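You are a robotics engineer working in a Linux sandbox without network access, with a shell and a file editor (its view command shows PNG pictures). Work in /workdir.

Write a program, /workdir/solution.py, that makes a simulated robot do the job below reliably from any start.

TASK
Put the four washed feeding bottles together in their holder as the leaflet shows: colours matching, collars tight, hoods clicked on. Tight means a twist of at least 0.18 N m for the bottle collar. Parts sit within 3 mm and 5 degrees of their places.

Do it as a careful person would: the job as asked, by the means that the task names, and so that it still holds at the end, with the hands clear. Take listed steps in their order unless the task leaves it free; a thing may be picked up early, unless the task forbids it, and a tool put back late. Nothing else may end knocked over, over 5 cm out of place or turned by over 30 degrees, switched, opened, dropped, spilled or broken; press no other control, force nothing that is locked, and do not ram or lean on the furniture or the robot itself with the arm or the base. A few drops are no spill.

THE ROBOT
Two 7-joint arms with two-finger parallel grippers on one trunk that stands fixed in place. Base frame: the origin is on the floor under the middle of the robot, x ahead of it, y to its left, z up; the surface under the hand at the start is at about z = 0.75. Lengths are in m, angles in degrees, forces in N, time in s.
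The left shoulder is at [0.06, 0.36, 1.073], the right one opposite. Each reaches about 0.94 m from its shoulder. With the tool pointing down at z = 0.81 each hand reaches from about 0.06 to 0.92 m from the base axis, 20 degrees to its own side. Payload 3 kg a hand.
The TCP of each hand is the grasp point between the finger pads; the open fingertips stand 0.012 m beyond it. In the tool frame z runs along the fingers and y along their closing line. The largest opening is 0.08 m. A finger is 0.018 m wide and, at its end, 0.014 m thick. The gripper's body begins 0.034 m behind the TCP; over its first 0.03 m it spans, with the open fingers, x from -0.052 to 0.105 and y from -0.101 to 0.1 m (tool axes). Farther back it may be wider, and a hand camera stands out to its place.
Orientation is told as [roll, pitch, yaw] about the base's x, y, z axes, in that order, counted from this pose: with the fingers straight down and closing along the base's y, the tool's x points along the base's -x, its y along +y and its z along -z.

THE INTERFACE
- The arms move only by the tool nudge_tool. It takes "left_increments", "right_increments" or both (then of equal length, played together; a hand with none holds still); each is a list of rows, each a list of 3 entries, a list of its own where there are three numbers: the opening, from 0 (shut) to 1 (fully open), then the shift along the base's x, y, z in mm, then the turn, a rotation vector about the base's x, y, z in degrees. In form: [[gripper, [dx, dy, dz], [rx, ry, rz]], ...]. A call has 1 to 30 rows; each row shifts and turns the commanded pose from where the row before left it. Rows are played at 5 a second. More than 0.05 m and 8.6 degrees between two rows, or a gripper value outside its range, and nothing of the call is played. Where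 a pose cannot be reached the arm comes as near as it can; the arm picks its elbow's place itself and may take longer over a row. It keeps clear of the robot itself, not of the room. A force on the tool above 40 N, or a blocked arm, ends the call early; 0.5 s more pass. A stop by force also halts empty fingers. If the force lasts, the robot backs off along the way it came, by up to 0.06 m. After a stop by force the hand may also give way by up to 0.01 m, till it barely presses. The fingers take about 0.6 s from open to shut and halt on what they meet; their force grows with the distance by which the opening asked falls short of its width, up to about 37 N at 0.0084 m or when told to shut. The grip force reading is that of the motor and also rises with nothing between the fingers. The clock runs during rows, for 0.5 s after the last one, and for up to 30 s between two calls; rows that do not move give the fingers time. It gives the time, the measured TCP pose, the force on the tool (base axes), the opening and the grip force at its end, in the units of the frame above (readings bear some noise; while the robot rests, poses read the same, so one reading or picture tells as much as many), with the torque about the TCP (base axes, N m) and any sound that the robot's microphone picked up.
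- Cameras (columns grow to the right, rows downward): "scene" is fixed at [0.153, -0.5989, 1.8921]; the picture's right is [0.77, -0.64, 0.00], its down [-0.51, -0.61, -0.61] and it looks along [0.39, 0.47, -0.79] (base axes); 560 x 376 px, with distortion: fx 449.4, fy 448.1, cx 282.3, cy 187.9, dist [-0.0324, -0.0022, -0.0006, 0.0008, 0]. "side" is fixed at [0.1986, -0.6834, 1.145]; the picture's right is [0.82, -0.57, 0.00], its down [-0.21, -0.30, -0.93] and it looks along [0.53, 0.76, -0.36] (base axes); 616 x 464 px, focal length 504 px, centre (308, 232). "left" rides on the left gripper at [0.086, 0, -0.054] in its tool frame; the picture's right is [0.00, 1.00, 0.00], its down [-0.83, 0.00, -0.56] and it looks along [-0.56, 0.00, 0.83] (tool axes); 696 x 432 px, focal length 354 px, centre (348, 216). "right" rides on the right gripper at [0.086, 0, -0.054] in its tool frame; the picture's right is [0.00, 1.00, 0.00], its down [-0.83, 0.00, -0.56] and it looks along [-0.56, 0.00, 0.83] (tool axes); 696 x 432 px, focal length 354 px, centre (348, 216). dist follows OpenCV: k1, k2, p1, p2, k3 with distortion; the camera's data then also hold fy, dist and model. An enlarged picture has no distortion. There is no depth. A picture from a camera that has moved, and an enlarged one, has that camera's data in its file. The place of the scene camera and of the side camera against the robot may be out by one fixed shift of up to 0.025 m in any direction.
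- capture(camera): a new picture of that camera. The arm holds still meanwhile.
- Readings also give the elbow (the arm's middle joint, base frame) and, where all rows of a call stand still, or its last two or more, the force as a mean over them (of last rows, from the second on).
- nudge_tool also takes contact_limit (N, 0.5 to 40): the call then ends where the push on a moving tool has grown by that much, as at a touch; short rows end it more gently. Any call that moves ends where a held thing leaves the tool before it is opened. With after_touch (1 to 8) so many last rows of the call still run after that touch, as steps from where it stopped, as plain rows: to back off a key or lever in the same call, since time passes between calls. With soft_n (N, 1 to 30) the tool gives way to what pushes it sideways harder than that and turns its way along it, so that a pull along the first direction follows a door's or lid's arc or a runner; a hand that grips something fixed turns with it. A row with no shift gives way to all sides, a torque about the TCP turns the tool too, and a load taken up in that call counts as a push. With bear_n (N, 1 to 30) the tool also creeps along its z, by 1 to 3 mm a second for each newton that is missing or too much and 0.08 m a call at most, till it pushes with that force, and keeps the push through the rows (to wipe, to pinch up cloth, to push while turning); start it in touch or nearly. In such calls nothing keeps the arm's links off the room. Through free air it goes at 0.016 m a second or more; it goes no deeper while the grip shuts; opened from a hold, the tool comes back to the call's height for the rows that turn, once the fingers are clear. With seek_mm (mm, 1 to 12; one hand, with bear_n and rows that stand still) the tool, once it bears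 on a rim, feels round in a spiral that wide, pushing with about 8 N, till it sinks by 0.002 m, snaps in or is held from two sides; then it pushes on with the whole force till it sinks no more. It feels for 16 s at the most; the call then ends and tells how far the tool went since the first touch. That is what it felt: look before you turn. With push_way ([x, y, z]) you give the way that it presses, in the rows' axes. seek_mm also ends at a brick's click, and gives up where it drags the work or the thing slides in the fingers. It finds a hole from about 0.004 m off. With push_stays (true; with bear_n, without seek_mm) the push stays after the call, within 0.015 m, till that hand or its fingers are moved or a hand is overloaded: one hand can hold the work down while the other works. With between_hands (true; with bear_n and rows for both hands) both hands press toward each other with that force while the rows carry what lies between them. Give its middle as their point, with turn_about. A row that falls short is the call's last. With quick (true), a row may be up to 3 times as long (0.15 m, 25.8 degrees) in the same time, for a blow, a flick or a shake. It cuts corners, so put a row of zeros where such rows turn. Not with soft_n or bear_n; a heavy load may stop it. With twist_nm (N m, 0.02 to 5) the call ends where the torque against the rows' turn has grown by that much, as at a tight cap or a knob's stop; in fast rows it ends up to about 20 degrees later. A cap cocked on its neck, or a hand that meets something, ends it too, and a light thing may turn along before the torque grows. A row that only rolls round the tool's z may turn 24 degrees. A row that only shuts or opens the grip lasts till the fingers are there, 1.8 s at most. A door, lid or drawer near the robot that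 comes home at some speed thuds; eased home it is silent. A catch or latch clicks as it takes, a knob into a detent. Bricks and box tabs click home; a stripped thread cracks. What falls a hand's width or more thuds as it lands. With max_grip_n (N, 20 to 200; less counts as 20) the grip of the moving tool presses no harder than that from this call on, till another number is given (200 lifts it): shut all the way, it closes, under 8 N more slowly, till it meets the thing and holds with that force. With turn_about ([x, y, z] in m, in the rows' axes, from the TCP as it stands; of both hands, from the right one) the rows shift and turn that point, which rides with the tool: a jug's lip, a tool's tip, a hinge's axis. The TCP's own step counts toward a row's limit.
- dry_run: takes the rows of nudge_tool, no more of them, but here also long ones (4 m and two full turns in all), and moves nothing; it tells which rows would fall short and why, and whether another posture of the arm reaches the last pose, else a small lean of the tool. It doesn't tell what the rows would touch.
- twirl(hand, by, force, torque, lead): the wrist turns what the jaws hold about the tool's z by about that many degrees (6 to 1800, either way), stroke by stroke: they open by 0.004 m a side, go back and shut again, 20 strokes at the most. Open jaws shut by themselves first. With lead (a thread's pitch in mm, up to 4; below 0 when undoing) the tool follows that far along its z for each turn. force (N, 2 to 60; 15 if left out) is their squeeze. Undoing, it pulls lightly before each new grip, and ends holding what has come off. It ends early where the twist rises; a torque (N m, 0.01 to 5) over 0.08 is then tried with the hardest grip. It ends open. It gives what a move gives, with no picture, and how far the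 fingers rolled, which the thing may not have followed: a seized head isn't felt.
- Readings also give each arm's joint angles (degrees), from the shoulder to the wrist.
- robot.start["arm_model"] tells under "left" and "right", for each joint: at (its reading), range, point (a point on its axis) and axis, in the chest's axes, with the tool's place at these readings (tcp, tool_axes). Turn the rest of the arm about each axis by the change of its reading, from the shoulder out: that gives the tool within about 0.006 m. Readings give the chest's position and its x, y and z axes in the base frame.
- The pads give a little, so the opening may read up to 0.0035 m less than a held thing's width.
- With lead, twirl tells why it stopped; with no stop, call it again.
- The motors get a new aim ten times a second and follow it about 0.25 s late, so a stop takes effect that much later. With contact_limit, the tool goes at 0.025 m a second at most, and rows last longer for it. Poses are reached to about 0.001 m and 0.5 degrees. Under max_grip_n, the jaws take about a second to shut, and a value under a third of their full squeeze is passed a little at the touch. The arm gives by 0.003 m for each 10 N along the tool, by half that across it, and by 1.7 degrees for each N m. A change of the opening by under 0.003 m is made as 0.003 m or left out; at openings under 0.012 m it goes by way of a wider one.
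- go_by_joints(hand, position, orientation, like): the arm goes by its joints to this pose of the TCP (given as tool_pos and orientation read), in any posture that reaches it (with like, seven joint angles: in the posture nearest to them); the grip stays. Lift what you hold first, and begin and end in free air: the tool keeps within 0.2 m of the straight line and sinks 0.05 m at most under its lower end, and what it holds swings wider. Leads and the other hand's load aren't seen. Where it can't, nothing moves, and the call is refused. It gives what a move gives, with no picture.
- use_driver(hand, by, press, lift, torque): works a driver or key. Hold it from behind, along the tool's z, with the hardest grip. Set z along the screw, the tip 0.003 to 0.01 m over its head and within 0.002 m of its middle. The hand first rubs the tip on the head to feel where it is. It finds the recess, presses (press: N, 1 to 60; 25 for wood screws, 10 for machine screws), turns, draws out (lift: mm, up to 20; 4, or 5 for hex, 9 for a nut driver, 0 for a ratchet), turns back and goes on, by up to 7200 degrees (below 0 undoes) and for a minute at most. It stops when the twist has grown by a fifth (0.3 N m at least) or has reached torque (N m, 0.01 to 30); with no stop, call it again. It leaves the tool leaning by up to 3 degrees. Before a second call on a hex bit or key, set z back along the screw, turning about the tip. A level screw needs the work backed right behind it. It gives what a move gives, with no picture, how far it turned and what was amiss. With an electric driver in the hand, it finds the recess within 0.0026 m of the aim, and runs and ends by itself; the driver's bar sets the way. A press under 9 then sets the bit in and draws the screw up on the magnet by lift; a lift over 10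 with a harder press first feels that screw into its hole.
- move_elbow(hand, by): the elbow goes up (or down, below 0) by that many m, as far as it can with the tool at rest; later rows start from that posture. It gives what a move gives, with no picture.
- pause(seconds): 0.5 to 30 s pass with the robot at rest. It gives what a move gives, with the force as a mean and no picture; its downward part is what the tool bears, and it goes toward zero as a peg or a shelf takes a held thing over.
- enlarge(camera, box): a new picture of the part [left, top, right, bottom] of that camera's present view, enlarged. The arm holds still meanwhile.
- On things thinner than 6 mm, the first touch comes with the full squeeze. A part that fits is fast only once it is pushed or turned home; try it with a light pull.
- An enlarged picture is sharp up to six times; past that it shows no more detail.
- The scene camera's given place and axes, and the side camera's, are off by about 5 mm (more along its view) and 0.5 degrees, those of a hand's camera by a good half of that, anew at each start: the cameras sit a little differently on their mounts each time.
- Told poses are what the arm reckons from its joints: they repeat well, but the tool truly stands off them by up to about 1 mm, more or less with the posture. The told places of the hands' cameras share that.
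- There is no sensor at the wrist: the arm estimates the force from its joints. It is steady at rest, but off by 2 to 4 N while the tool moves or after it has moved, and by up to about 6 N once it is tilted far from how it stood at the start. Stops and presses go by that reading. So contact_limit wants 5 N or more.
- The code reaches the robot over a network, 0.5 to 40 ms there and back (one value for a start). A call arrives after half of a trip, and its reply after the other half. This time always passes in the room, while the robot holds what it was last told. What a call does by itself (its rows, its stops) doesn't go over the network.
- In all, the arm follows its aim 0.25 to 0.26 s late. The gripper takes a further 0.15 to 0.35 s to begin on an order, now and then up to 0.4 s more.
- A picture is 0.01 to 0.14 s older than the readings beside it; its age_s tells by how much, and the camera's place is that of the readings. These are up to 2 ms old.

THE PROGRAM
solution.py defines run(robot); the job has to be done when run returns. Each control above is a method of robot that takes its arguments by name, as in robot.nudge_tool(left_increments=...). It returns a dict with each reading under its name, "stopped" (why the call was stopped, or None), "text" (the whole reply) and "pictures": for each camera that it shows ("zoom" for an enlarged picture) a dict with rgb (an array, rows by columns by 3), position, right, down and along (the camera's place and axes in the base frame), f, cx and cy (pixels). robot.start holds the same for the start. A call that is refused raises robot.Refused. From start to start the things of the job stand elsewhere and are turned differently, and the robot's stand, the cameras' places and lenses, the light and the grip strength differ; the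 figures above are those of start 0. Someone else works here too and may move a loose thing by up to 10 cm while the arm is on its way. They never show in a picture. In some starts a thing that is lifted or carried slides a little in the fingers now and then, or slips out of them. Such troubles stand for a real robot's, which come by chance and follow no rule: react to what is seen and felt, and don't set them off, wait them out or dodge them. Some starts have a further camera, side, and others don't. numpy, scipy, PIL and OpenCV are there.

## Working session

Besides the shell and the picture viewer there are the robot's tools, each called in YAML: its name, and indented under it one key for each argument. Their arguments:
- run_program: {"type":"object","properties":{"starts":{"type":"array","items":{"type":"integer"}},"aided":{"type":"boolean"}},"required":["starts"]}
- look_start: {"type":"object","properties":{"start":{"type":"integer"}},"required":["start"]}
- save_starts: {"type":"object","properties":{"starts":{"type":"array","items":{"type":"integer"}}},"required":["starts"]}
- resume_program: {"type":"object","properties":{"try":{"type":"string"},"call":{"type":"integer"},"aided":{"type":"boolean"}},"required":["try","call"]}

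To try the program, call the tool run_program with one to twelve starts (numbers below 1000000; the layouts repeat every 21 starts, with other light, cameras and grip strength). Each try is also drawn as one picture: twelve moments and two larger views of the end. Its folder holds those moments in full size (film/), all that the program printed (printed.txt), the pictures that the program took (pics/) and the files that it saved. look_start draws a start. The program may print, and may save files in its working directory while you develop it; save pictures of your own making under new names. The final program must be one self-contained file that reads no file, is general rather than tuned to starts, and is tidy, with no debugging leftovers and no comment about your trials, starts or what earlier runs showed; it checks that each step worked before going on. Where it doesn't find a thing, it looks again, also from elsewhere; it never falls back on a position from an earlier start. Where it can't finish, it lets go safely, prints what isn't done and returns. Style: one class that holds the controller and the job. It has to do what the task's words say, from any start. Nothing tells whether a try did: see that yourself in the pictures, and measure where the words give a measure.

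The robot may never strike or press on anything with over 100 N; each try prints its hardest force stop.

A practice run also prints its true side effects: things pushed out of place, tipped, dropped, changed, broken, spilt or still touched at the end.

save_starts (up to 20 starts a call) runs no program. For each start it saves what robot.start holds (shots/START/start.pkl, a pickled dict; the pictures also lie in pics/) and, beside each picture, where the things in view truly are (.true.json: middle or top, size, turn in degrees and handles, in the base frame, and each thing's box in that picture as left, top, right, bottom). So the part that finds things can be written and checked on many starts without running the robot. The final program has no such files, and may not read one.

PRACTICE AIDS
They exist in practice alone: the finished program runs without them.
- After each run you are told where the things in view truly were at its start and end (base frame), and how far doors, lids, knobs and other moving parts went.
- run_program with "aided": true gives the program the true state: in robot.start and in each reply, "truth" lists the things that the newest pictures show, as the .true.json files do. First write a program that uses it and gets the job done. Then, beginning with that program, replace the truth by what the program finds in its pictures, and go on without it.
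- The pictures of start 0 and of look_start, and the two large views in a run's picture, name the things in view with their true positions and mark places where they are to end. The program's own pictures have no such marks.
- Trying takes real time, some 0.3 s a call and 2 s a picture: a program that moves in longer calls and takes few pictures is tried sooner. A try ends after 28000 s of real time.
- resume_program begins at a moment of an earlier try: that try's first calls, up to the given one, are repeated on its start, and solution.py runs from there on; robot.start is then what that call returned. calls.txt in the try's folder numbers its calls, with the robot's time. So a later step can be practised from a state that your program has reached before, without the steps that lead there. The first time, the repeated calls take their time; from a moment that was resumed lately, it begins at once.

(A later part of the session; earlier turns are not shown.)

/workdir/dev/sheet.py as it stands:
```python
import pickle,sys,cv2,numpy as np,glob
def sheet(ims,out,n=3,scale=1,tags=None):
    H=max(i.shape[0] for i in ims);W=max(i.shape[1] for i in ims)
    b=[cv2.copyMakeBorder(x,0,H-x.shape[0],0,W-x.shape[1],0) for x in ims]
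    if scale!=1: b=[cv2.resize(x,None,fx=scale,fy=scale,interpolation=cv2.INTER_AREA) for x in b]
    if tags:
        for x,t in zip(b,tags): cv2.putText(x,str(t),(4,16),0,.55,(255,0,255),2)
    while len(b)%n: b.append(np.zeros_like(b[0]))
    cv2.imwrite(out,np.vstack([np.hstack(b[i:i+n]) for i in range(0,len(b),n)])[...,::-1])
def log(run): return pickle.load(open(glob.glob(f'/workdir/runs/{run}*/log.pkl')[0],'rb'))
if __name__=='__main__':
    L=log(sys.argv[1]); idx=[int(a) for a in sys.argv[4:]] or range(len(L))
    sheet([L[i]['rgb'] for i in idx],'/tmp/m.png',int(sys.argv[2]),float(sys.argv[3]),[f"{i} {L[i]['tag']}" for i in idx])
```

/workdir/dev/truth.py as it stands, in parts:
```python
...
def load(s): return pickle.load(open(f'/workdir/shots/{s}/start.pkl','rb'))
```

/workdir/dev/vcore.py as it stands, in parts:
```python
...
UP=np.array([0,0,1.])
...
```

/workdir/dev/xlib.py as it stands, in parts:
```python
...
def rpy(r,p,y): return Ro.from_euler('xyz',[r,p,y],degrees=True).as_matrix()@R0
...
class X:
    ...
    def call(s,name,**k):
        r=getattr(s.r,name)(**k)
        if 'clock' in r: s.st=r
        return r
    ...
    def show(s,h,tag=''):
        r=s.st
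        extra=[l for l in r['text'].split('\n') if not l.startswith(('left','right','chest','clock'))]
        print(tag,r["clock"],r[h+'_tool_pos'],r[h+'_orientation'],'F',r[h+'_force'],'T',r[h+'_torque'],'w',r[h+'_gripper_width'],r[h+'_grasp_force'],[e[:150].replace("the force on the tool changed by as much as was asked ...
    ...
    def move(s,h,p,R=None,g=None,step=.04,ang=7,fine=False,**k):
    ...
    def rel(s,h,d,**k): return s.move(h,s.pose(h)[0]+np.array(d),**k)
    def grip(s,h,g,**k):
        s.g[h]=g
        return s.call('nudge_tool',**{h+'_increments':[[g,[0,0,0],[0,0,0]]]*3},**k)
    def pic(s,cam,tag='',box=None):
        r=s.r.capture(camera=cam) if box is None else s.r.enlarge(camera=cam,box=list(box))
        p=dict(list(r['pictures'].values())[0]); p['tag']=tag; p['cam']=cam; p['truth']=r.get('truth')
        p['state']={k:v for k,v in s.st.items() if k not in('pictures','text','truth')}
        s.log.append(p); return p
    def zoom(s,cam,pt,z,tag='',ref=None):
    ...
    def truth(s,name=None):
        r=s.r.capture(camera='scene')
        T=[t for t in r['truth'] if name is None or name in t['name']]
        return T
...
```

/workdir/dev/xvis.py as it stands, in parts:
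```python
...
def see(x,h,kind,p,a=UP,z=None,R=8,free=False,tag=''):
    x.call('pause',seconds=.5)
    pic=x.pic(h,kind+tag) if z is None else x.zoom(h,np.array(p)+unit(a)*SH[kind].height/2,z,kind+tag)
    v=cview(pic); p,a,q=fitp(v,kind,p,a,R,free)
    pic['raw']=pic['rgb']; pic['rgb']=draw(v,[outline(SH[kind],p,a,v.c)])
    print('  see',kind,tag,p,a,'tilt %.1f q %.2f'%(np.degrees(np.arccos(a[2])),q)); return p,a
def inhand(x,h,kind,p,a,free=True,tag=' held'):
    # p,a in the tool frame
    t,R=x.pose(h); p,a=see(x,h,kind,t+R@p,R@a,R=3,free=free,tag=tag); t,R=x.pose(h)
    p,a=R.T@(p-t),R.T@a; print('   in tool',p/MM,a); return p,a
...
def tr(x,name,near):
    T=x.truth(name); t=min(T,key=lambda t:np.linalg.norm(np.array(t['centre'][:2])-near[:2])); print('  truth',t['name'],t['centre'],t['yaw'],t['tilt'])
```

View /tmp/m.png

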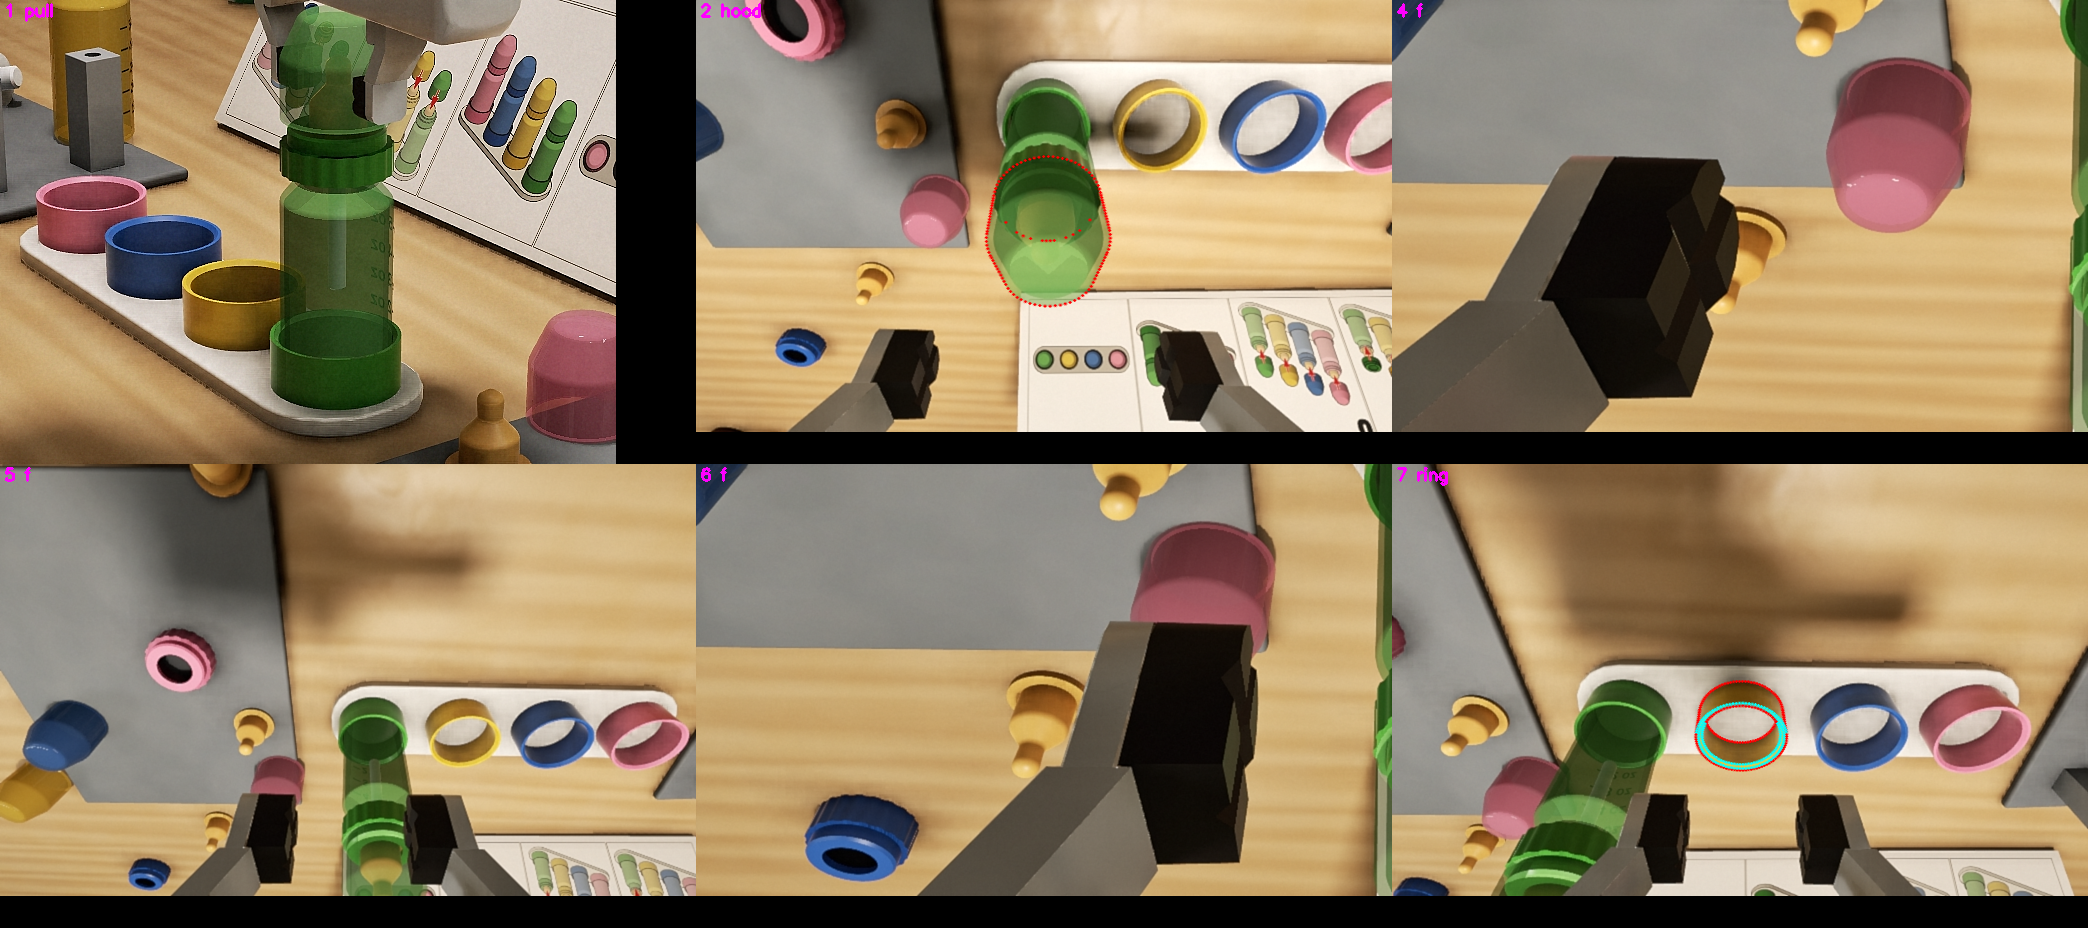

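```bash
cd /workdir; cat > dev/e15.py <<'E'
def pull(x,h,b,tag):
    r=x.call('nudge_tool',right_increments=[[0,[0,0,2],[0,0,0]]]*6+[[0,[0,0,0],[0,0,0]]]*2); x.show(h,tag); tr(x,'feeding',b)
def main(x):
    h='right'; b=np.array([.673,.019,.760]); x.g['right']=.8; side=x.pic('side')
    x.move(h,[.6725,.019,.94],rpy(0,0,0),fine=True); x.move(h,[.6725,.019,.8955],rpy(0,0,0),fine=True); x.grip(h,0); x.show(h,'grip')
    pull(x,h,b,'pull0')
    r=x.call('nudge_tool',right_increments=[[0,[0,0,-2],[0,0,0]]]*15,contact_limit=6); x.show(h,'down')
    for F in(16,20,24,28,30):
        r=x.call('nudge_tool',right_increments=[[0,[0,0,0],[0,0,0]]]*12,bear_n=F); x.show(h,'F%d'%F); print([k for k in r if not k.startswith(('left','right'))])
        r=x.call('nudge_tool',right_increments=[[0,[0,0,0],[0,0,0]]]*8,bear_n=1); x.show(h,'ease')
        pull(x,h,b,'pull')
        r=x.call('nudge_tool',right_increments=[[0,[0,0,-2],[0,0,0]]]*15,contact_limit=6); x.show(h,'down')
    x.zoom('side',b+[0,0,.12],6,'end',side)
E
cat dev/xlib.py dev/vcore.py dev/xvis.py dev/kin.py dev/e15.py > solution.py
```

```text
(no output)
```

resume_program:
  try: "021_start0"
  call: 392
  aided: true

```text
start 0: the program ran to its end; ended at 511 s after 37 calls; force stops 0; side effects: bb hood green is still touched; picture: runs/022_start0/film.png
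truly, at the start (base frame, m): bottle holder middle [0.67, 0.135, 0.767], turned -91.0 degrees; feeding bottle middle [0.649, 0.405, 0.814], turned -91.0 degrees; vent tube middle [0.478, 0.368, 0.77], turned -18.0 degrees; rubber teat middle [0.533, -0.115, 0.777], turned -67.0 degrees; feeding bottle middle [0.641, 0.533, 0.814], turned 18.0 degrees; vent tube middle [0.469, 0.466, 0.77], turned -167.0 degrees; rubber teat middle [0.466, -0.079, 0.774], turned -61.0 degrees; feeding bottle middle [0.763, 0.415, 0.814], turned 48.0 degrees; vent tube middle [0.514, 0.43, 0.77], turned -55.0 degrees; rubber teat middle [0.675, -0.088, 0.777], turned -90.0 degrees; feeding bottle middle [0.567, 0.517, 0.814], turned -90.0 degrees; vent tube middle [0.73, 0.535, 0.77], turned 35.0 degrees; rubber teat middle [0.835, -0.153, 0.769], turned -93.0 degrees; bottle collar middle [0.605, -0.134, 0.768], turned 13.0 degrees; bottle hood middle [0.741, -0.071, 0.781], turned 103.0 degrees; bottle collar middle [0.943, -0.267, 0.76], turned -126.0 degrees
truly, at the end (base frame, m): bottle holder middle [0.672, 0.136, 0.767], turned -91.0 degrees; feeding bottle middle [0.649, 0.405, 0.814], turned -91.0 degrees; vent tube middle [0.478, 0.368, 0.77], turned -18.0 degrees; rubber teat middle [0.673, 0.018, 0.894], turned 122.0 degrees; feeding bottle middle [0.641, 0.533, 0.814], turned 18.0 degrees; vent tube middle [0.672, 0.018, 0.848], turned -59.0 degrees; rubber teat middle [0.466, -0.079, 0.774], turned -61.0 degrees; feeding bottle middle [0.763, 0.415, 0.814], turned 48.0 degrees; vent tube middle [0.514, 0.43, 0.77], turned -56.0 degrees; rubber teat middle [0.675, -0.088, 0.777], turned -90.0 degrees; feeding bottle middle [0.671, 0.019, 0.817], turned 78.0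 degrees; vent tube middle [0.73, 0.535, 0.77], turned 35.0 degrees; rubber teat middle [0.835, -0.153, 0.769], turned -93.0 degrees; bottle collar middle [0.605, -0.134, 0.768], turned 13.0 degrees; bottle hood middle [0.741, -0.071, 0.781], turned 103.0 degrees; bottle collar middle [0.943, -0.267, 0.76], turned -126.0 degrees
position', 'chest axes', 'heard', 'truth', 'pictures']
ease 478.2 [0.6725, 0.0192, 0.8949] [0.0, 0.0, 0.2] F [-0.3, 2.0, 0.1] T [-0.25, -0.03, 0.08] w 0.0486 37.6 
pull 480.3 [0.672, 0.0189, 0.9064] [0.0, 0.0, 0.2] F [-1.0, -1.1, -2.4] T [-0.01, -0.07, 0.05] w 0.0486 36.9 
  truth feeding bottle [0.672, 0.018, 0.828] 78.0 0
down 482.6 [0.6724, 0.0191, 0.8947] [0.0, 0.0, 0.2] F [0.1, -1.3, 0.1] T [-0.04, 0.05, 0.12] w 0.0486 37.0 ['stopped in row 9 (right hand): the force on the tool changed by as much as was asked']
F24 485.5 [0.6737, 0.0198, 0.8947] [0.0, -0.2, 0.1] F [-6.9, -4.9, 23.7] T [-0.25, 0.14, 0.09] w 0.0486 37.0 
['stopped', 'text', 'clock', 'chest position', 'chest axes', 'truth', 'pictures']
ease 487.6 [0.6725, 0.0185, 0.895] [0.0, -0.1, 0.2] F [-0.1, -0.9, 0.4] T [0.13, -0.18, 0.05] w 0.0486 36.7 
pull 489.8 [0.6726, 0.0187, 0.9067] [0.0, 0.0, 0.2] F [-3.5, -0.5, -1.6] T [-0.04, -0.43, 0.03] w 0.0486 37.5 
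  truth feeding bottle [0.672, 0.018, 0.828] 78.0 1
down 491.9 [0.6728, 0.0189, 0.895] [0.0, 0.0, 0.2] F [-3.8, 2.3, 0.8] T [-0.29, -0.38, 0.09] w 0.0486 37.5 ['stopped in row 8 (right hand): the force on the tool changed by as much as was asked']
F28 494.8 [0.6739, 0.0198, 0.8947] [0.0, -0.5, 0.1] F [-7.5, -2.9, 26.8] T [-0.25, -0.15, 0.04] w 0.0486 37.2 
['stopped', 'text', 'clock', 'chest position', 'chest axes', 'truth', 'pictures']
ease 496.9 [0.6729, 0.0187, 0.8949] [0.1, -0.3, 0.2] F [-0.5, 0.9, 0.5] T [0.13, -0.4, 0.02] w 0.0486 37.3 
pull 499.0 [0.6726, 0.019, 0.907] [-0.2, -0.1, 0.2] F [-1.6, 1.4, -1.0] T [-0.06, -0.22, 0.03] w 0.0486 37.1 
  truth feeding bottle [0.672, 0.018, 0.828] 78.0 1
down 501.2 [0.6727, 0.0189, 0.8953] [-0.1, -0.1, 0.2] F [-0.1, -1.9, 1.9] T [0.25, 0.01, 0.14] w 0.0486 36.8 ['stopped in row 8 (right hand): the force on the tool changed by as much as was asked']
F30 504.1 [0.6738, 0.0202, 0.8949] [-0.1, -0.6, 0.1] F [-3.8, -5.6, 28.7] T [-0.08, 0.19, 0.01] w 0.0486 37.4 
['stopped', 'text', 'clock', 'chest position', 'chest axes', 'truth', 'pictures']
ease 506.3 [0.673, 0.019, 0.8948] [0.1, -0.4, 0.2] F [3.3, 0.5, 0.4] T [0.17, -0.1, 0.06] w 0.0486 36.5 
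pull 508.4 [0.6725, 0.0188, 0.9073] [0.1, 0.2, 0.2] F [-0.4, 1.2, -2.8] T [-0.22, -0.11, 0.08] w 0.0486 36.8 
  truth feeding bottle [0.671, 0.018, 0.829] 78.0 2
down 510.7 [0.6725, 0.0192, 0.8954] [0.1, 0.2, 0.2] F [-0.4, 0.4, 0.0] T [-0.13, -0.11, 0.09] w 0.0486 36.8 ['stopped in row 9 (right hand): the force on the tool changed by as much as was asked']
```

```bash
cd /workdir; head -14 runs/022_start0/printed.txt | cut -c1-200
```

```text
grip 459.4 [0.672, 0.0191, 0.8961] [0.0, 0.0, 0.2] F [-0.1, 0.3, -0.5] T [-0.03, 0.07, 0.08] w 0.0486 37.2 
pull0 461.5 [0.6717, 0.0189, 0.9073] [0.0, 0.0, 0.2] F [-0.5, 0.3, -0.9] T [0.01, -0.02, 0.07] w 0.0486 36.6 
  truth feeding bottle [0.672, 0.019, 0.816] 78.0 0
down 463.5 [0.6723, 0.019, 0.8963] [0.0, 0.0, 0.2] F [-1.2, 1.4, 0.7] T [-0.25, -0.13, 0.11] w 0.0486 36.8 ['stopped in row 8 (right hand): the force on the tool changed by as much as was asked']
F16 466.5 [0.6732, 0.0197, 0.8955] [0.1, -0.2, 0.2] F [-5.7, 0.0, 15.7] T [-0.35, -0.08, 0.13] w 0.0486 37.1 
['stopped', 'text', 'clock', 'chest position', 'chest axes', 'truth', 'pictures']
ease 468.6 [0.6722, 0.0186, 0.8961] [0.0, 0.0, 0.2] F [-2.1, 2.0, 0.6] T [-0.26, -0.17, 0.13] w 0.0486 36.8 
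pull 470.7 [0.6723, 0.0188, 0.9074] [0.0, 0.0, 0.2] F [0.7, 1.2, -1.0] T [-0.15, 0.09, 0.09] w 0.0486 37.2 
  truth feeding bottle [0.673, 0.019, 0.816] 78.0 0
down 473.1 [0.6728, 0.0193, 0.896] [0.0, 0.0, 0.2] F [-1.3, 2.0, -0.7] T [-0.28, -0.08, 0.13] w 0.0486 37.0 ['stopped in row 10 (right hand): the force on the tool changed by as much as was asked']
F20 476.1 [0.673, 0.0195, 0.8948] [0.1, -0.2, 0.2] F [-4.9, -0.5, 19.8] T [-0.45, 0.21, 0.1] w 0.0486 37.3 ['heard: snap']
['stopped', 'text', 'clock', 'chest position', 'chest axes', 'heard', 'truth', 'pictures']
ease 478.2 [0.6725, 0.0192, 0.8949] [0.0, 0.0, 0.2] F [-0.3, 2.0, 0.1] T [-0.25, -0.03, 0.08] w 0.0486 37.6 
pull 480.3 [0.672, 0.0189, 0.9064] [0.0, 0.0, 0.2] F [-1.0, -1.1, -2.4] T [-0.01, -0.07, 0.05] w 0.0486 36.9 
```

```bash
cd /workdir
cat > dev/e16.py <<'E'
def main(x):
    h='right'; b=np.array([.670,.0187,.760]); side=x.pic('side'); print(x.st['left_tool_pos'],x.st['right_tool_pos'])
    x.move('left',[.45,.3,1.05],rpy(0,0,0)); R=rpy(0,0,0)
    t=[t for t in x.truth('tube') if t['centre'][2]>.84][0]; b[:2]=t['centre'][:2]; print(b)
    p=np.array([.533,-.115,.758])
    x.move(h,np.r_[p[:2],.98],R,g=.5); x.move(h,p+[0,0,.09],R,fine=True)
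    p,_=see(x,h,'teat',p,z=2,R=6); p[2]=.758
    x.move(h,p+[0,0,.036],R,fine=True,step=.01)
    for w in(12,9,6,3): x.grip(h,w/80); x.show(h,'nipple %d'%w)
    x.zoom('side',p+[0,0,.02],6,'nip',side)
    x.grip(h,.3); x.grip(h,.1); x.show(h); x.rel(h,[0,0,.2]); x.show(h,'lifted'); inhand(x,h,'teat',np.array([0,0,.036]),-UP)
    for off,hz,g,op in((0,.036,.1,.3),(.0025,.036,.1,.3),(0,.0175,.29,.45),(.0025,.0175,.29,.45),(.004,.0175,.29,.45)):
        if off or hz<.03:
            x.move(h,np.r_[b[:2],.95],R,g=op); x.move(h,np.r_[b[:2],.875+hz],R,fine=True); x.grip(h,g); x.show(h,'regrip'); x.rel(h,[0,0,.04])
        x.move(h,np.r_[b[:2]+[off,0],.96],R,fine=True); tr(x,'teat',b); tr(x,'tube',b)
        x.move(h,np.r_[b[:2]+[off,0],.875+hz+.016],R,fine=True)
        r=x.call('nudge_tool',right_increments=[[g,[0,0,-1],[0,0,0]]]*16+[[g,[0,0,0],[0,0,0]]]*2,contact_limit=6); x.show(h,'down %.4f'%off); tr(x,'teat',b)
        x.zoom('side',b+[0,0,.12],6,'down',side)
        x.grip(h,op); x.rel(h,[0,0,.04]); tr(x,'teat',b)
E
cat dev/xlib.py dev/vcore.py dev/xvis.py dev/kin.py dev/e16.py > solution.py
```

```text
(no output)
```

resume_program:
  try: "008_start0"
  call: 103
  aided: true

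```text
start 0: the program ran to its end; ended at 205 s after 116 calls; force stops 1, the hardest at 40 N; side effects: none; picture: runs/023_start0/film.png
truly, at the start (base frame, m): bottle holder middle [0.67, 0.135, 0.767], turned -91.0 degrees; feeding bottle middle [0.649, 0.405, 0.814], turned -91.0 degrees; vent tube middle [0.478, 0.368, 0.77], turned -18.0 degrees; rubber teat middle [0.533, -0.115, 0.777], turned -67.0 degrees; feeding bottle middle [0.641, 0.533, 0.814], turned 18.0 degrees; vent tube middle [0.469, 0.466, 0.77], turned -167.0 degrees; rubber teat middle [0.466, -0.079, 0.774], turned -61.0 degrees; feeding bottle middle [0.763, 0.415, 0.814], turned 48.0 degrees; vent tube middle [0.514, 0.43, 0.77], turned -55.0 degrees; rubber teat middle [0.675, -0.088, 0.777], turned -90.0 degrees; feeding bottle middle [0.567, 0.517, 0.814], turned -90.0 degrees; vent tube middle [0.73, 0.535, 0.77], turned 35.0 degrees; rubber teat middle [0.835, -0.153, 0.769], turned -93.0 degrees; bottle collar middle [0.605, -0.134, 0.768], turned 13.0 degrees; bottle hood middle [0.741, -0.071, 0.781], turned 103.0 degrees; bottle collar middle [0.943, -0.267, 0.76], turned -126.0 degrees
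truly, at the end (base frame, m): bottle holder middle [0.671, 0.134, 0.767], turned -91.0 degrees; feeding bottle middle [0.649, 0.405, 0.814], turned -91.0 degrees; vent tube middle [0.478, 0.368, 0.77], turned -18.0 degrees; rubber teat middle [0.836, 0.061, 0.761], turned -52.0 degrees; feeding bottle middle [0.641, 0.533, 0.814], turned 18.0 degrees; vent tube middle [0.669, 0.019, 0.847], turned 108.0 degrees; rubber teat middle [0.466, -0.079, 0.774], turned -61.0 degrees; feeding bottle middle [0.763, 0.415, 0.814], turned 48.0 degrees; vent tube middle [0.514, 0.43, 0.77], turned -56.0 degrees; rubber teat middle [0.675, -0.088, 0.777], turned -90.0 degrees; feeding bottle middle [0.67, 0.018, 0.816], turned -114.0 degrees; vent tube middle [0.73, 0.535, 0.77], turned 35.0 degrees; rubber teat middle [0.835, -0.153, 0.769], turned -93.0 degrees; bottle collar middle [0.605, -0.134, 0.768], turned 13.0 degrees; bottle hood middle [0.741, -0.071, 0.781], turned 103.0 degrees; bottle collar middle [0.943, -0.267, 0.76], turned -126.0 degrees
, -0.22, 0.2] w 0.0097 6.6 ['stops so far: 1, the hardest at 40 N', 'stopped in row 9 (right hand): the force on the tool changed by as much as was asked']
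  truth rubber teat [0.67, 0.019, 0.904] -69.0 0
  truth rubber teat [0.669, 0.019, 0.894] -72.0 0
regrip 141.2 [0.6693, 0.0193, 0.911] [0.2, 0.0, 0.1] F [-2.4, 0.1, -2.3] T [0.02, -0.25, 0.0] w 0.0109 12.8 ['stops so far: 1, the hardest at 40 N']
  truth rubber teat [0.671, 0.019, 0.942] -72.0 0
  truth vent tube [0.671, 0.019, 0.887] 108.0 0
down 0.0025 150.4 [0.672, 0.0193, 0.92] [0.1, 0.2, -0.2] F [-1.8, -2.4, 0.5] T [0.17, -0.12, 0.09] w 0.0108 12.8 ['stops so far: 1, the hardest at 40 N', 'stopped in row 12 (right hand): the force on the tool changed by as much as was asked']
  truth rubber teat [0.672, 0.019, 0.902] -72.0 1
  truth rubber teat [0.669, 0.018, 0.894] -73.0 0
regrip 158.1 [0.6689, 0.019, 0.8926] [0.3, -0.3, 0.1] F [-0.8, -1.7, 1.1] T [0.17, -0.09, 0.09] w 0.0231 1.6 ['stops so far: 1, the hardest at 40 N', 'stopped in row 3 (right hand): the held thing left the tool']
  truth rubber teat [0.67, 0.019, 0.961] -73.0 0
  truth vent tube [0.669, 0.018, 0.847] 108.0 0
down 0.0000 168.5 [0.6694, 0.019, 0.8925] [-0.1, 0.0, 0.1] F [0.7, -0.4, 1.0] T [-0.08, 0.12, 0.04] w 0.0233 1.9 ['stops so far: 1, the hardest at 40 N']
  truth rubber teat [0.67, 0.019, 0.894] -73.0 0
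  truth rubber teat [0.67, 0.019, 0.894] -73.0 0
regrip 176.0 [0.6696, 0.0189, 0.893] [0.1, -0.1, 0.1] F [-0.3, -0.5, -0.5] T [-0.05, 0.16, 0.09] w 0.0237 1.0 ['stops so far: 1, the hardest at 40 N']
  truth rubber teat [0.671, 0.019, 0.961] -74.0 0
  truth vent tube [0.67, 0.019, 0.847] 108.0 0
down 0.0025 186.4 [0.6713, 0.0193, 0.8931] [0.1, 0.0, 0.1] F [-1.1, 0.9, 1.5] T [-0.02, -0.01, 0.01] w 0.0241 2.7 ['stops so far: 1, the hardest at 40 N']
  truth rubber teat [0.671, 0.019, 0.894] -75.0 1
  truth rubber teat [0.67, 0.019, 0.894] -75.0 0
regrip 193.7 [0.6684, 0.0194, 0.8929] [-0.2, 0.0, -0.2] F [-0.9, 0.1, 0.1] T [-0.03, -0.08, -0.01] w 0.0237 2.0 ['stops so far: 1, the hardest at 40 N']
  truth rubber teat [0.675, 0.019, 0.96] -75.0 0
  truth vent tube [0.67, 0.019, 0.847] 109.0 0
down 0.0040 202.3 [0.6735, 0.0194, 0.9037] [0.0, 0.3, 0.1] F [-0.6, 0.4, 1.0] T [-0.17, 0.02, 0.0] w 0.0237 2.0 ['stops so far: 1, the hardest at 40 N', 'stopped in row 9 (right hand): the force on the tool changed by as much as was asked']
  truth rubber teat [0.676, 0.019, 0.905] -75.0 9
  truth rubber teat [0.675, -0.088, 0.777] -90.0 0
```

```bash
cd /workdir; cut -c1-170 runs/023_start0/printed.txt | head -24;  python3 dev/sheet.py 023 4 0.6
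```

```text
[0.5002, 0.2994, 0.9994] [0.4493, -0.3498, 0.9996]
[0.669 0.019 0.76 ]
  see teat  [ 0.5323 -0.1145  0.7605] [0. 0. 1.] tilt 0.0 q 0.74
nipple 12 114.6 [0.5323, -0.1144, 0.7938] [0.4, 0.3, 0.2] F [-0.5, -1.3, 0.5] T [0.04, 0.07, 0.0] w 0.013 3.6 
nipple 9 116.1 [0.5323, -0.1144, 0.7937] [0.3, 0.3, 0.2] F [-0.5, -1.4, 0.4] T [0.05, 0.06, -0.01] w 0.0114 10.0 
nipple 6 117.6 [0.5323, -0.1144, 0.7937] [0.3, 0.3, 0.2] F [-0.5, -1.3, 0.2] T [0.04, 0.06, -0.01] w 0.0104 20.3 
nipple 3 118.8 [0.5323, -0.1144, 0.7937] [0.3, 0.3, 0.2] F [-0.5, -1.4, 0.4] T [0.05, 0.06, 0.0] w 0.0099 26.7 
 121.3 [0.5321, -0.1135, 0.7948] [0.3, 0.4, 0.2] F [-0.3, -1.2, 0.5] T [0.14, 0.0, 0.07] w 0.0101 9.1 ['stops so far: 1, the hardest at 40 N', 'stopped in row 1 (right ha
lifted 122.8 [0.5326, -0.1138, 0.9949] [0.4, 0.2, 0.2] F [0.2, 1.3, -3.5] T [-0.18, -0.05, 0.15] w 0.0099 7.6 ['stops so far: 1, the hardest at 40 N']
  see teat  held [ 0.5338 -0.1112  0.9583] [ 0.0245 -0.0788  0.9966] tilt 4.7 q 0.27
   in tool [-1.4247  2.2733 36.4754] [-0.019  -0.0737 -0.9971]
  truth rubber teat [0.67, 0.019, 0.941] -69.0 0
  truth vent tube [0.669, 0.019, 0.847] 109.0 0
down 0.0000 133.6 [0.6694, 0.0195, 0.9226] [-0.1, -0.4, 0.1] F [-1.8, 0.9, 3.0] T [-0.19, -0.22, 0.2] w 0.0097 6.6 ['stops so far: 1, the hardest at 40 N', 'stopped in ro
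  truth rubber teat [0.67, 0.019, 0.904] -69.0 0
  truth rubber teat [0.669, 0.019, 0.894] -72.0 0
regrip 141.2 [0.6693, 0.0193, 0.911] [0.2, 0.0, 0.1] F [-2.4, 0.1, -2.3] T [0.02, -0.25, 0.0] w 0.0109 12.8 ['stops so far: 1, the hardest at 40 N']
  truth rubber teat [0.671, 0.019, 0.942] -72.0 0
  truth vent tube [0.671, 0.019, 0.887] 108.0 0
down 0.0025 150.4 [0.672, 0.0193, 0.92] [0.1, 0.2, -0.2] F [-1.8, -2.4, 0.5] T [0.17, -0.12, 0.09] w 0.0108 12.8 ['stops so far: 1, the hardest at 40 N', 'stopped in row 
  truth rubber teat [0.672, 0.019, 0.902] -72.0 1
  truth rubber teat [0.669, 0.018, 0.894] -73.0 0
regrip 158.1 [0.6689, 0.019, 0.8926] [0.3, -0.3, 0.1] F [-0.8, -1.7, 1.1] T [0.17, -0.09, 0.09] w 0.0231 1.6 ['stops so far: 1, the hardest at 40 N', 'stopped in row 3 (r
  truth rubber teat [0.67, 0.019, 0.961] -73.0 0
```

```bash
mkdir -p /workdir/src && cd /workdir
cat > src/a_geometry.py <<'E'
MM = 1e-3
UP = np.array([0., 0., 1.])
DOWNWARD = np.diag([-1., 1., -1.])          # tool axes with the fingers down and no yaw
SIDE = {'left': 1, 'right': -1}
OTHER = {'left': 'right', 'right': 'left'}


def unit(v):
    v = np.asarray(v, float)
    return v / (np.linalg.norm(v, axis=-1, keepdims=True) + 1e-12)


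def turn(rotvec):
    return Rotation.from_rotvec(rotvec).as_matrix()


def rotvec(R):
    return Rotation.from_matrix(R).as_rotvec()


def across(a):
    """Two unit vectors square to a and to each other."""
    e = unit(np.cross(a, [0, 1, 0] if abs(a[1]) < .9 else [1, 0, 0]))
    return np.array([e, np.cross(a, e)])


def heading(angle):
    return np.stack([np.cos(angle), np.sin(angle), 0 * angle], -1)


def tilt_of(a):
    return np.degrees(np.arccos(np.clip(a[..., 2], -1, 1)))


def tool_axes(yaw, pitch=0.):
    """The tool pitched about its closing line, then yawed (degrees)."""
    angles = np.stack(np.broadcast_arrays(pitch, yaw), -1)
    return Rotation.from_euler('yz', angles, degrees=True).as_matrix() @ DOWNWARD


def make_arm(start, hand):
    model = start['arm_model'][hand]
    axes, origin = np.array(start['chest axes']), np.array(start['chest position'])
    return Record(side=SIDE[hand], rest=np.radians(model['at']), limits=np.radians(model['range']),
                  axis=unit(np.array(model['axis']) @ axes), point=np.array(model['point']) @ axes + origin,
                  tcp=np.array(model['tcp']) @ axes + origin, R=turn(rotvec((np.array(model['tool_axes']) @ axes).T)))


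def forward(arm, q):
    """Tool poses, joint places and joint axes for rows of joint angles."""
    R, t, places, axes = np.tile(np.eye(3), (len(q), 1, 1)), np.zeros((len(q), 3)), [], []
    for axis, point, angle in zip(arm.axis, arm.point, (q - arm.rest).T):
        places.append(R @ point + t)
        axes.append(R @ axis)
        R = R @ turn(angle[:, None] * axis)
        t = places[-1] - R @ point
    return R @ arm.tcp + t, R @ arm.R, np.stack(places, 1), np.stack(axes, 1)


def bearing(arm, p):
    return np.arctan2(p[..., 1] - arm.point[0, 1], p[..., 0] - arm.point[0, 0])


def lean_and_yaw(arm, p, R):
    """Split a tool pose into a lean from the vertical and a yaw that the wrist can take without wrapping round."""
    z = R[..., 2]
    lean = unit(np.cross(-UP, z)) * np.arccos(np.clip(-z[..., 2:], -1, 1))
    x = (turn(-lean) @ R)[..., 0]
    middle = bearing(arm, p) + arm.side * arm.limits[6].mean()
    return lean, middle + (np.arctan2(-x[..., 1], -x[..., 0]) - middle + np.pi) % (2 * np.pi) - np.pi


def inverse(arm, p, R, seed=None):
    """Joint angles for rows of tool poses, whether they are reached well inside the limits, and the joint places."""
    q = np.tile(np.radians([0., 25, 0, 100, 0, 55, 0]) if seed is None else seed, (len(p), 1))
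    q[:, 0] -= arm.side * bearing(arm, p)
    if seed is None:
        q[:, 6] = arm.side * (lean_and_yaw(arm, p, R)[1] - bearing(arm, p))
    low, high = (arm.limits + np.radians([[8, -8]] * 3 + [[36, -8]] + [[8, -8]] * 2 + [[14, -14]])).T
    for _ in range(30):
        t, now, places, axes = forward(arm, q)
        miss = np.c_[p - t, .2 * rotvec(R @ now.swapaxes(1, 2))]
        J = np.concatenate([np.cross(axes, t[:, None] - places), .2 * axes], 2)
        step = (J @ np.linalg.solve(J.swapaxes(1, 2) @ J + 1e-4 * np.eye(6), miss[..., None]))[..., 0]
        q = np.clip(q + step / np.maximum(1, np.abs(step).max(1, keepdims=True) / .3), low, high)
    return q, np.linalg.norm(miss, axis=1) < .5 * MM, places


def glide(arm, start, end, count):
    """Tool poses that lead from start to end, the wrist turning the way that it can."""
    (lean0, yaw0), (lean1, yaw1) = lean_and_yaw(arm, *start), lean_and_yaw(arm, *end)
    s = np.linspace(0, 1, count)[:, None]
    return (start[0] + s * (end[0] - start[0]),
            turn(lean0 + s * (lean1 - lean0)) @ turn((yaw0 + s * (yaw1 - yaw0)) * UP) @ DOWNWARD)


E
cat > dev/e17.py <<'E'
import pickle
CAMERA=np.array([.086,0,-.054]); SIGHT=np.array([-.563,0,.826])
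def run(robot):
    S=Record(st=robot.start); log=[]; arms={h:make_arm(robot.start,h) for h in SIDE}
    def pose(h): return np.array(S.st[h+'_tool_pos']),Rotation.from_euler('xyz',S.st[h+'_orientation'],degrees=True).as_matrix()@DOWNWARD
    def go(h,p,R,g):
        P,Q=glide(arms[h],pose(h),(np.array(p),R),200)
        n=int(max(np.linalg.norm(P[-1]-P[0])/.045,np.degrees(np.linalg.norm(rotvec(Q[1:]@Q[:-1].swapaxes(1,2)),axis=1)).max()*199/8))+2
        P,Q=glide(arms[h],pose(h),(np.array(p),R),n)
        rows=[[g,list((P[i+1]-P[i])*1000),list(np.degrees(rotvec(Q[i+1]@Q[i].T)))] for i in range(n-1)]+[[g,[0,0,0],[0,0,0]]]*2
        for i in range(0,len(rows),30):
            S.st=robot.nudge_tool(**{h+'_increments':rows[i:i+30]})
            if S.st['stopped']: print(h,p,S.st['stopped'][:150])
        t,Rn=pose(h)
        if np.linalg.norm(t-p)>.003: print('miss',h,p,t)
    def pic(h,tag):
        r=robot.capture(camera=h); p=dict(r['pictures'][h]); p.update(tag=tag,cam=h,state={k:v for k,v in S.st.items() if k not in('pictures','text','truth')},truth=r.get('truth')); log.append(p)
    hold=[t for t in robot.start['truth'] if 'holder' in t['name']]
    park=lambda h: go(h,[.33,.45*SIDE[h],1.08],tool_axes(0),.3)
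    for h in SIDE:
        p,R=pose(h); go(h,[p[0],p[1],max(p[2],1.06)],R,.3)
    park('right')
    for h in SIDE:
        s=SIDE[h]
        for x,y,yaw,pitch in[(.38,.06,0,10),(.38,.30,0,10),(.40,.52,0,10),(.62,.62,90,15),(.84,.48,170,30),(.86,.22,180,30),(.66,.10,180,30)]:
            R=tool_axes(-s*yaw,pitch); go(h,np.array([x,s*y,1.12])-R@CAMERA,R,.3); pic(h,'survey')
        c=np.array([t for l in log for t in l['truth'] if 'holder' in t['name']][0]['centre'])
        for yaw,pitch in[(180,20),(90,0),(0,0)]:
            R=tool_axes(-s*yaw,pitch); go(h,c-R@SIGHT*.24-R@CAMERA,R,.5); pic(h,'close')
        p,R=pose(h); go(h,[p[0],p[1],1.05],R,.3); park(h)
    pickle.dump(log,open('log.pkl','wb')); print(S.st['clock'],{k:v for k,v in log[0].items() if k not in('rgb','state','truth')} if 0 else '')
E
cat > src/head.py <<'E'
from types import SimpleNamespace as Record

import cv2
import numpy as np
from scipy.spatial.transform import Rotation

E
cat src/head.py src/a_geometry.py dev/e17.py > solution.py
```

```text
(no output)
```

run_program:
  starts: [2,20]
  aided: true

```text
start 2: the program ran to its end; ended at 67 s after 47 calls; force stops 0; side effects: none; picture: runs/024_start2/film.png
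truly, at the start (base frame, m): bottle holder middle [0.702, 0.13, 0.767], turned -94.0 degrees; feeding bottle middle [0.725, 0.443, 0.814], turned -90.0 degrees; vent tube middle [0.598, 0.355, 0.77], turned -1.0 degrees; rubber teat middle [0.514, -0.123, 0.774], turned -101.0 degrees; feeding bottle middle [0.529, 0.507, 0.814], turned -103.0 degrees; vent tube middle [0.655, 0.505, 0.77], turned 150.0 degrees; rubber teat middle [0.645, -0.088, 0.777], turned -90.0 degrees; feeding bottle middle [0.905, 0.32, 0.803], turned -175.0 degrees; vent tube middle [0.604, 0.498, 0.77], turned -93.0 degrees; rubber teat middle [0.615, -0.319, 0.769], turned 61.0 degrees; feeding bottle middle [0.608, 0.424, 0.814], turned 41.0 degrees; vent tube middle [0.868, 0.392, 0.791], turned -95.0 degrees; rubber teat middle [0.763, -0.066, 0.777], turned -26.0 degrees; bottle collar middle [0.638, -0.153, 0.768], turned 160.0 degrees; bottle hood middle [0.853, -0.146, 0.78], turned 88.0 degrees; bottle collar middle [0.917, -0.285, 0.76], turned 102.0 degrees
truly, at the end (base frame, m): bottle holder middle [0.702, 0.13, 0.767], turned -94.0 degrees; feeding bottle middle [0.725, 0.443, 0.814], turned -90.0 degrees; vent tube middle [0.598, 0.355, 0.77], turned -1.0 degrees; rubber teat middle [0.514, -0.123, 0.774], turned -101.0 degrees; feeding bottle middle [0.529, 0.507, 0.814], turned -103.0 degrees; vent tube middle [0.655, 0.505, 0.77], turned 150.0 degrees; rubber teat middle [0.645, -0.088, 0.777], turned -90.0 degrees; feeding bottle middle [0.905, 0.32, 0.803], turned -175.0 degrees; vent tube middle [0.604, 0.498, 0.77], turned -93.0 degrees; rubber teat middle [0.615, -0.319, 0.769], turned 61.0 degrees; feeding bottle middle [0.608, 0.424, 0.814], turned 41.0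 degrees; vent tube middle [0.868, 0.392, 0.791], turned -95.0 degrees; rubber teat middle [0.763, -0.066, 0.777], turned -26.0 degrees; bottle collar middle [0.638, -0.153, 0.768], turned 160.0 degrees; bottle hood middle [0.853, -0.146, 0.78], turned 88.0 degrees; bottle collar middle [0.917, -0.285, 0.76], turned 102.0 degrees
67.3

start 20: the program ran to its end; ended at 68 s after 47 calls; force stops 0; side effects: none; picture: runs/024_start20/film.png
truly, at the start (base frame, m): bottle holder middle [0.762, 0.121, 0.767], turned -93.0 degrees; feeding bottle middle [0.767, 0.524, 0.814], turned -170.0 degrees; vent tube middle [0.634, 0.364, 0.77], turned 2.0 degrees; rubber teat middle [0.604, -0.231, 0.777], turned 38.0 degrees; feeding bottle middle [0.606, 0.493, 0.814], turned -37.0 degrees; vent tube middle [0.564, 0.425, 0.765], turned -40.0 degrees; rubber teat middle [0.875, -0.31, 0.773], turned 86.0 degrees; feeding bottle middle [0.921, 0.415, 0.806], turned -82.0 degrees; vent tube middle [0.688, 0.554, 0.766], turned -47.0 degrees; rubber teat middle [0.564, -0.089, 0.774], turned -48.0 degrees; feeding bottle middle [0.68, 0.444, 0.814], turned -88.0 degrees; vent tube middle [0.844, 0.463, 0.77], turned -149.0 degrees; rubber teat middle [0.824, -0.086, 0.777], turned -30.0 degrees; bottle collar middle [0.689, -0.137, 0.768], turned 32.0 degrees; bottle hood middle [0.947, -0.225, 0.773], turned -106.0 degrees; bottle collar middle [0.849, -0.23, 0.768], turned -35.0 degrees
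truly, at the end (base frame, m): bottle holder middle [0.762, 0.121, 0.767], turned -93.0 degrees; feeding bottle middle [0.767, 0.524, 0.814], turned -170.0 degrees; vent tube middle [0.634, 0.364, 0.77], turned 2.0 degrees; rubber teat middle [0.604, -0.231, 0.777], turned 38.0 degrees; feeding bottle middle [0.606, 0.493, 0.814], turned -37.0 degrees; vent tube middle [0.564, 0.425, 0.765], turned -40.0 degrees; rubber teat middle [0.875, -0.31, 0.773], turned 86.0 degrees; feeding bottle middle [0.921, 0.415, 0.806], turned -82.0 degrees; vent tube middle [0.688, 0.554, 0.766], turned -47.0 degrees; rubber teat middle [0.564, -0.089, 0.774], turned -48.0 degrees; feeding bottle middle [0.68, 0.444, 0.814], turned -88.0 degrees; vent tube middle [0.844, 0.463, 0.77], turned -149.0 degrees; rubber teat middle [0.824, -0.086, 0.777], turned -30.0 degrees; bottle collar middle [0.689, -0.137, 0.768], turned 32.0 degrees; bottle hood middle [0.947, -0.225, 0.773], turned -106.0 degrees; bottle collar middle [0.849, -0.23, 0.768], turned -35.0 degrees
miss right [0.762   0.07188 0.91124] [0.7595 0.0936 0.9145]
miss right [0.71288 0.121   0.91124] [0.7267 0.111  0.9128]
miss right [np.float64(0.7267), np.float64(0.111), 1.05] [0.7249 0.1093 0.9464]
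68.4
```

```bash
cd /workdir; python3 dev/sheet.py 024_start2/ 5 0.58 2>/dev/null || python3 - <<'E'
import sys; sys.path.insert(0,'dev')
from sheet import *
L=pickle.load(open('runs/024_start2/log.pkl','rb'))
sheet([l['rgb'] for l in L],'/tmp/m.png',4,.7,[str(i) for i in range(len(L))])
print({k:v for k,v in L[0].items() if k not in('rgb','state','truth')})
E
```

```text
{'position': array([0.3795, 0.0597, 1.1195]), 'right': array([1.6e-03, 1.0e+00, 4.0e-04]), 'down': array([ 0.9137, -0.0016,  0.4064]), 'along': array([ 4.064e-01, -3.000e-04, -9.137e-01]), 'f': 353.6, 'cx': 348.0, 'cy': 216.0, 'age_s': 0.026, 'tag': 'survey', 'cam': 'left'}
```

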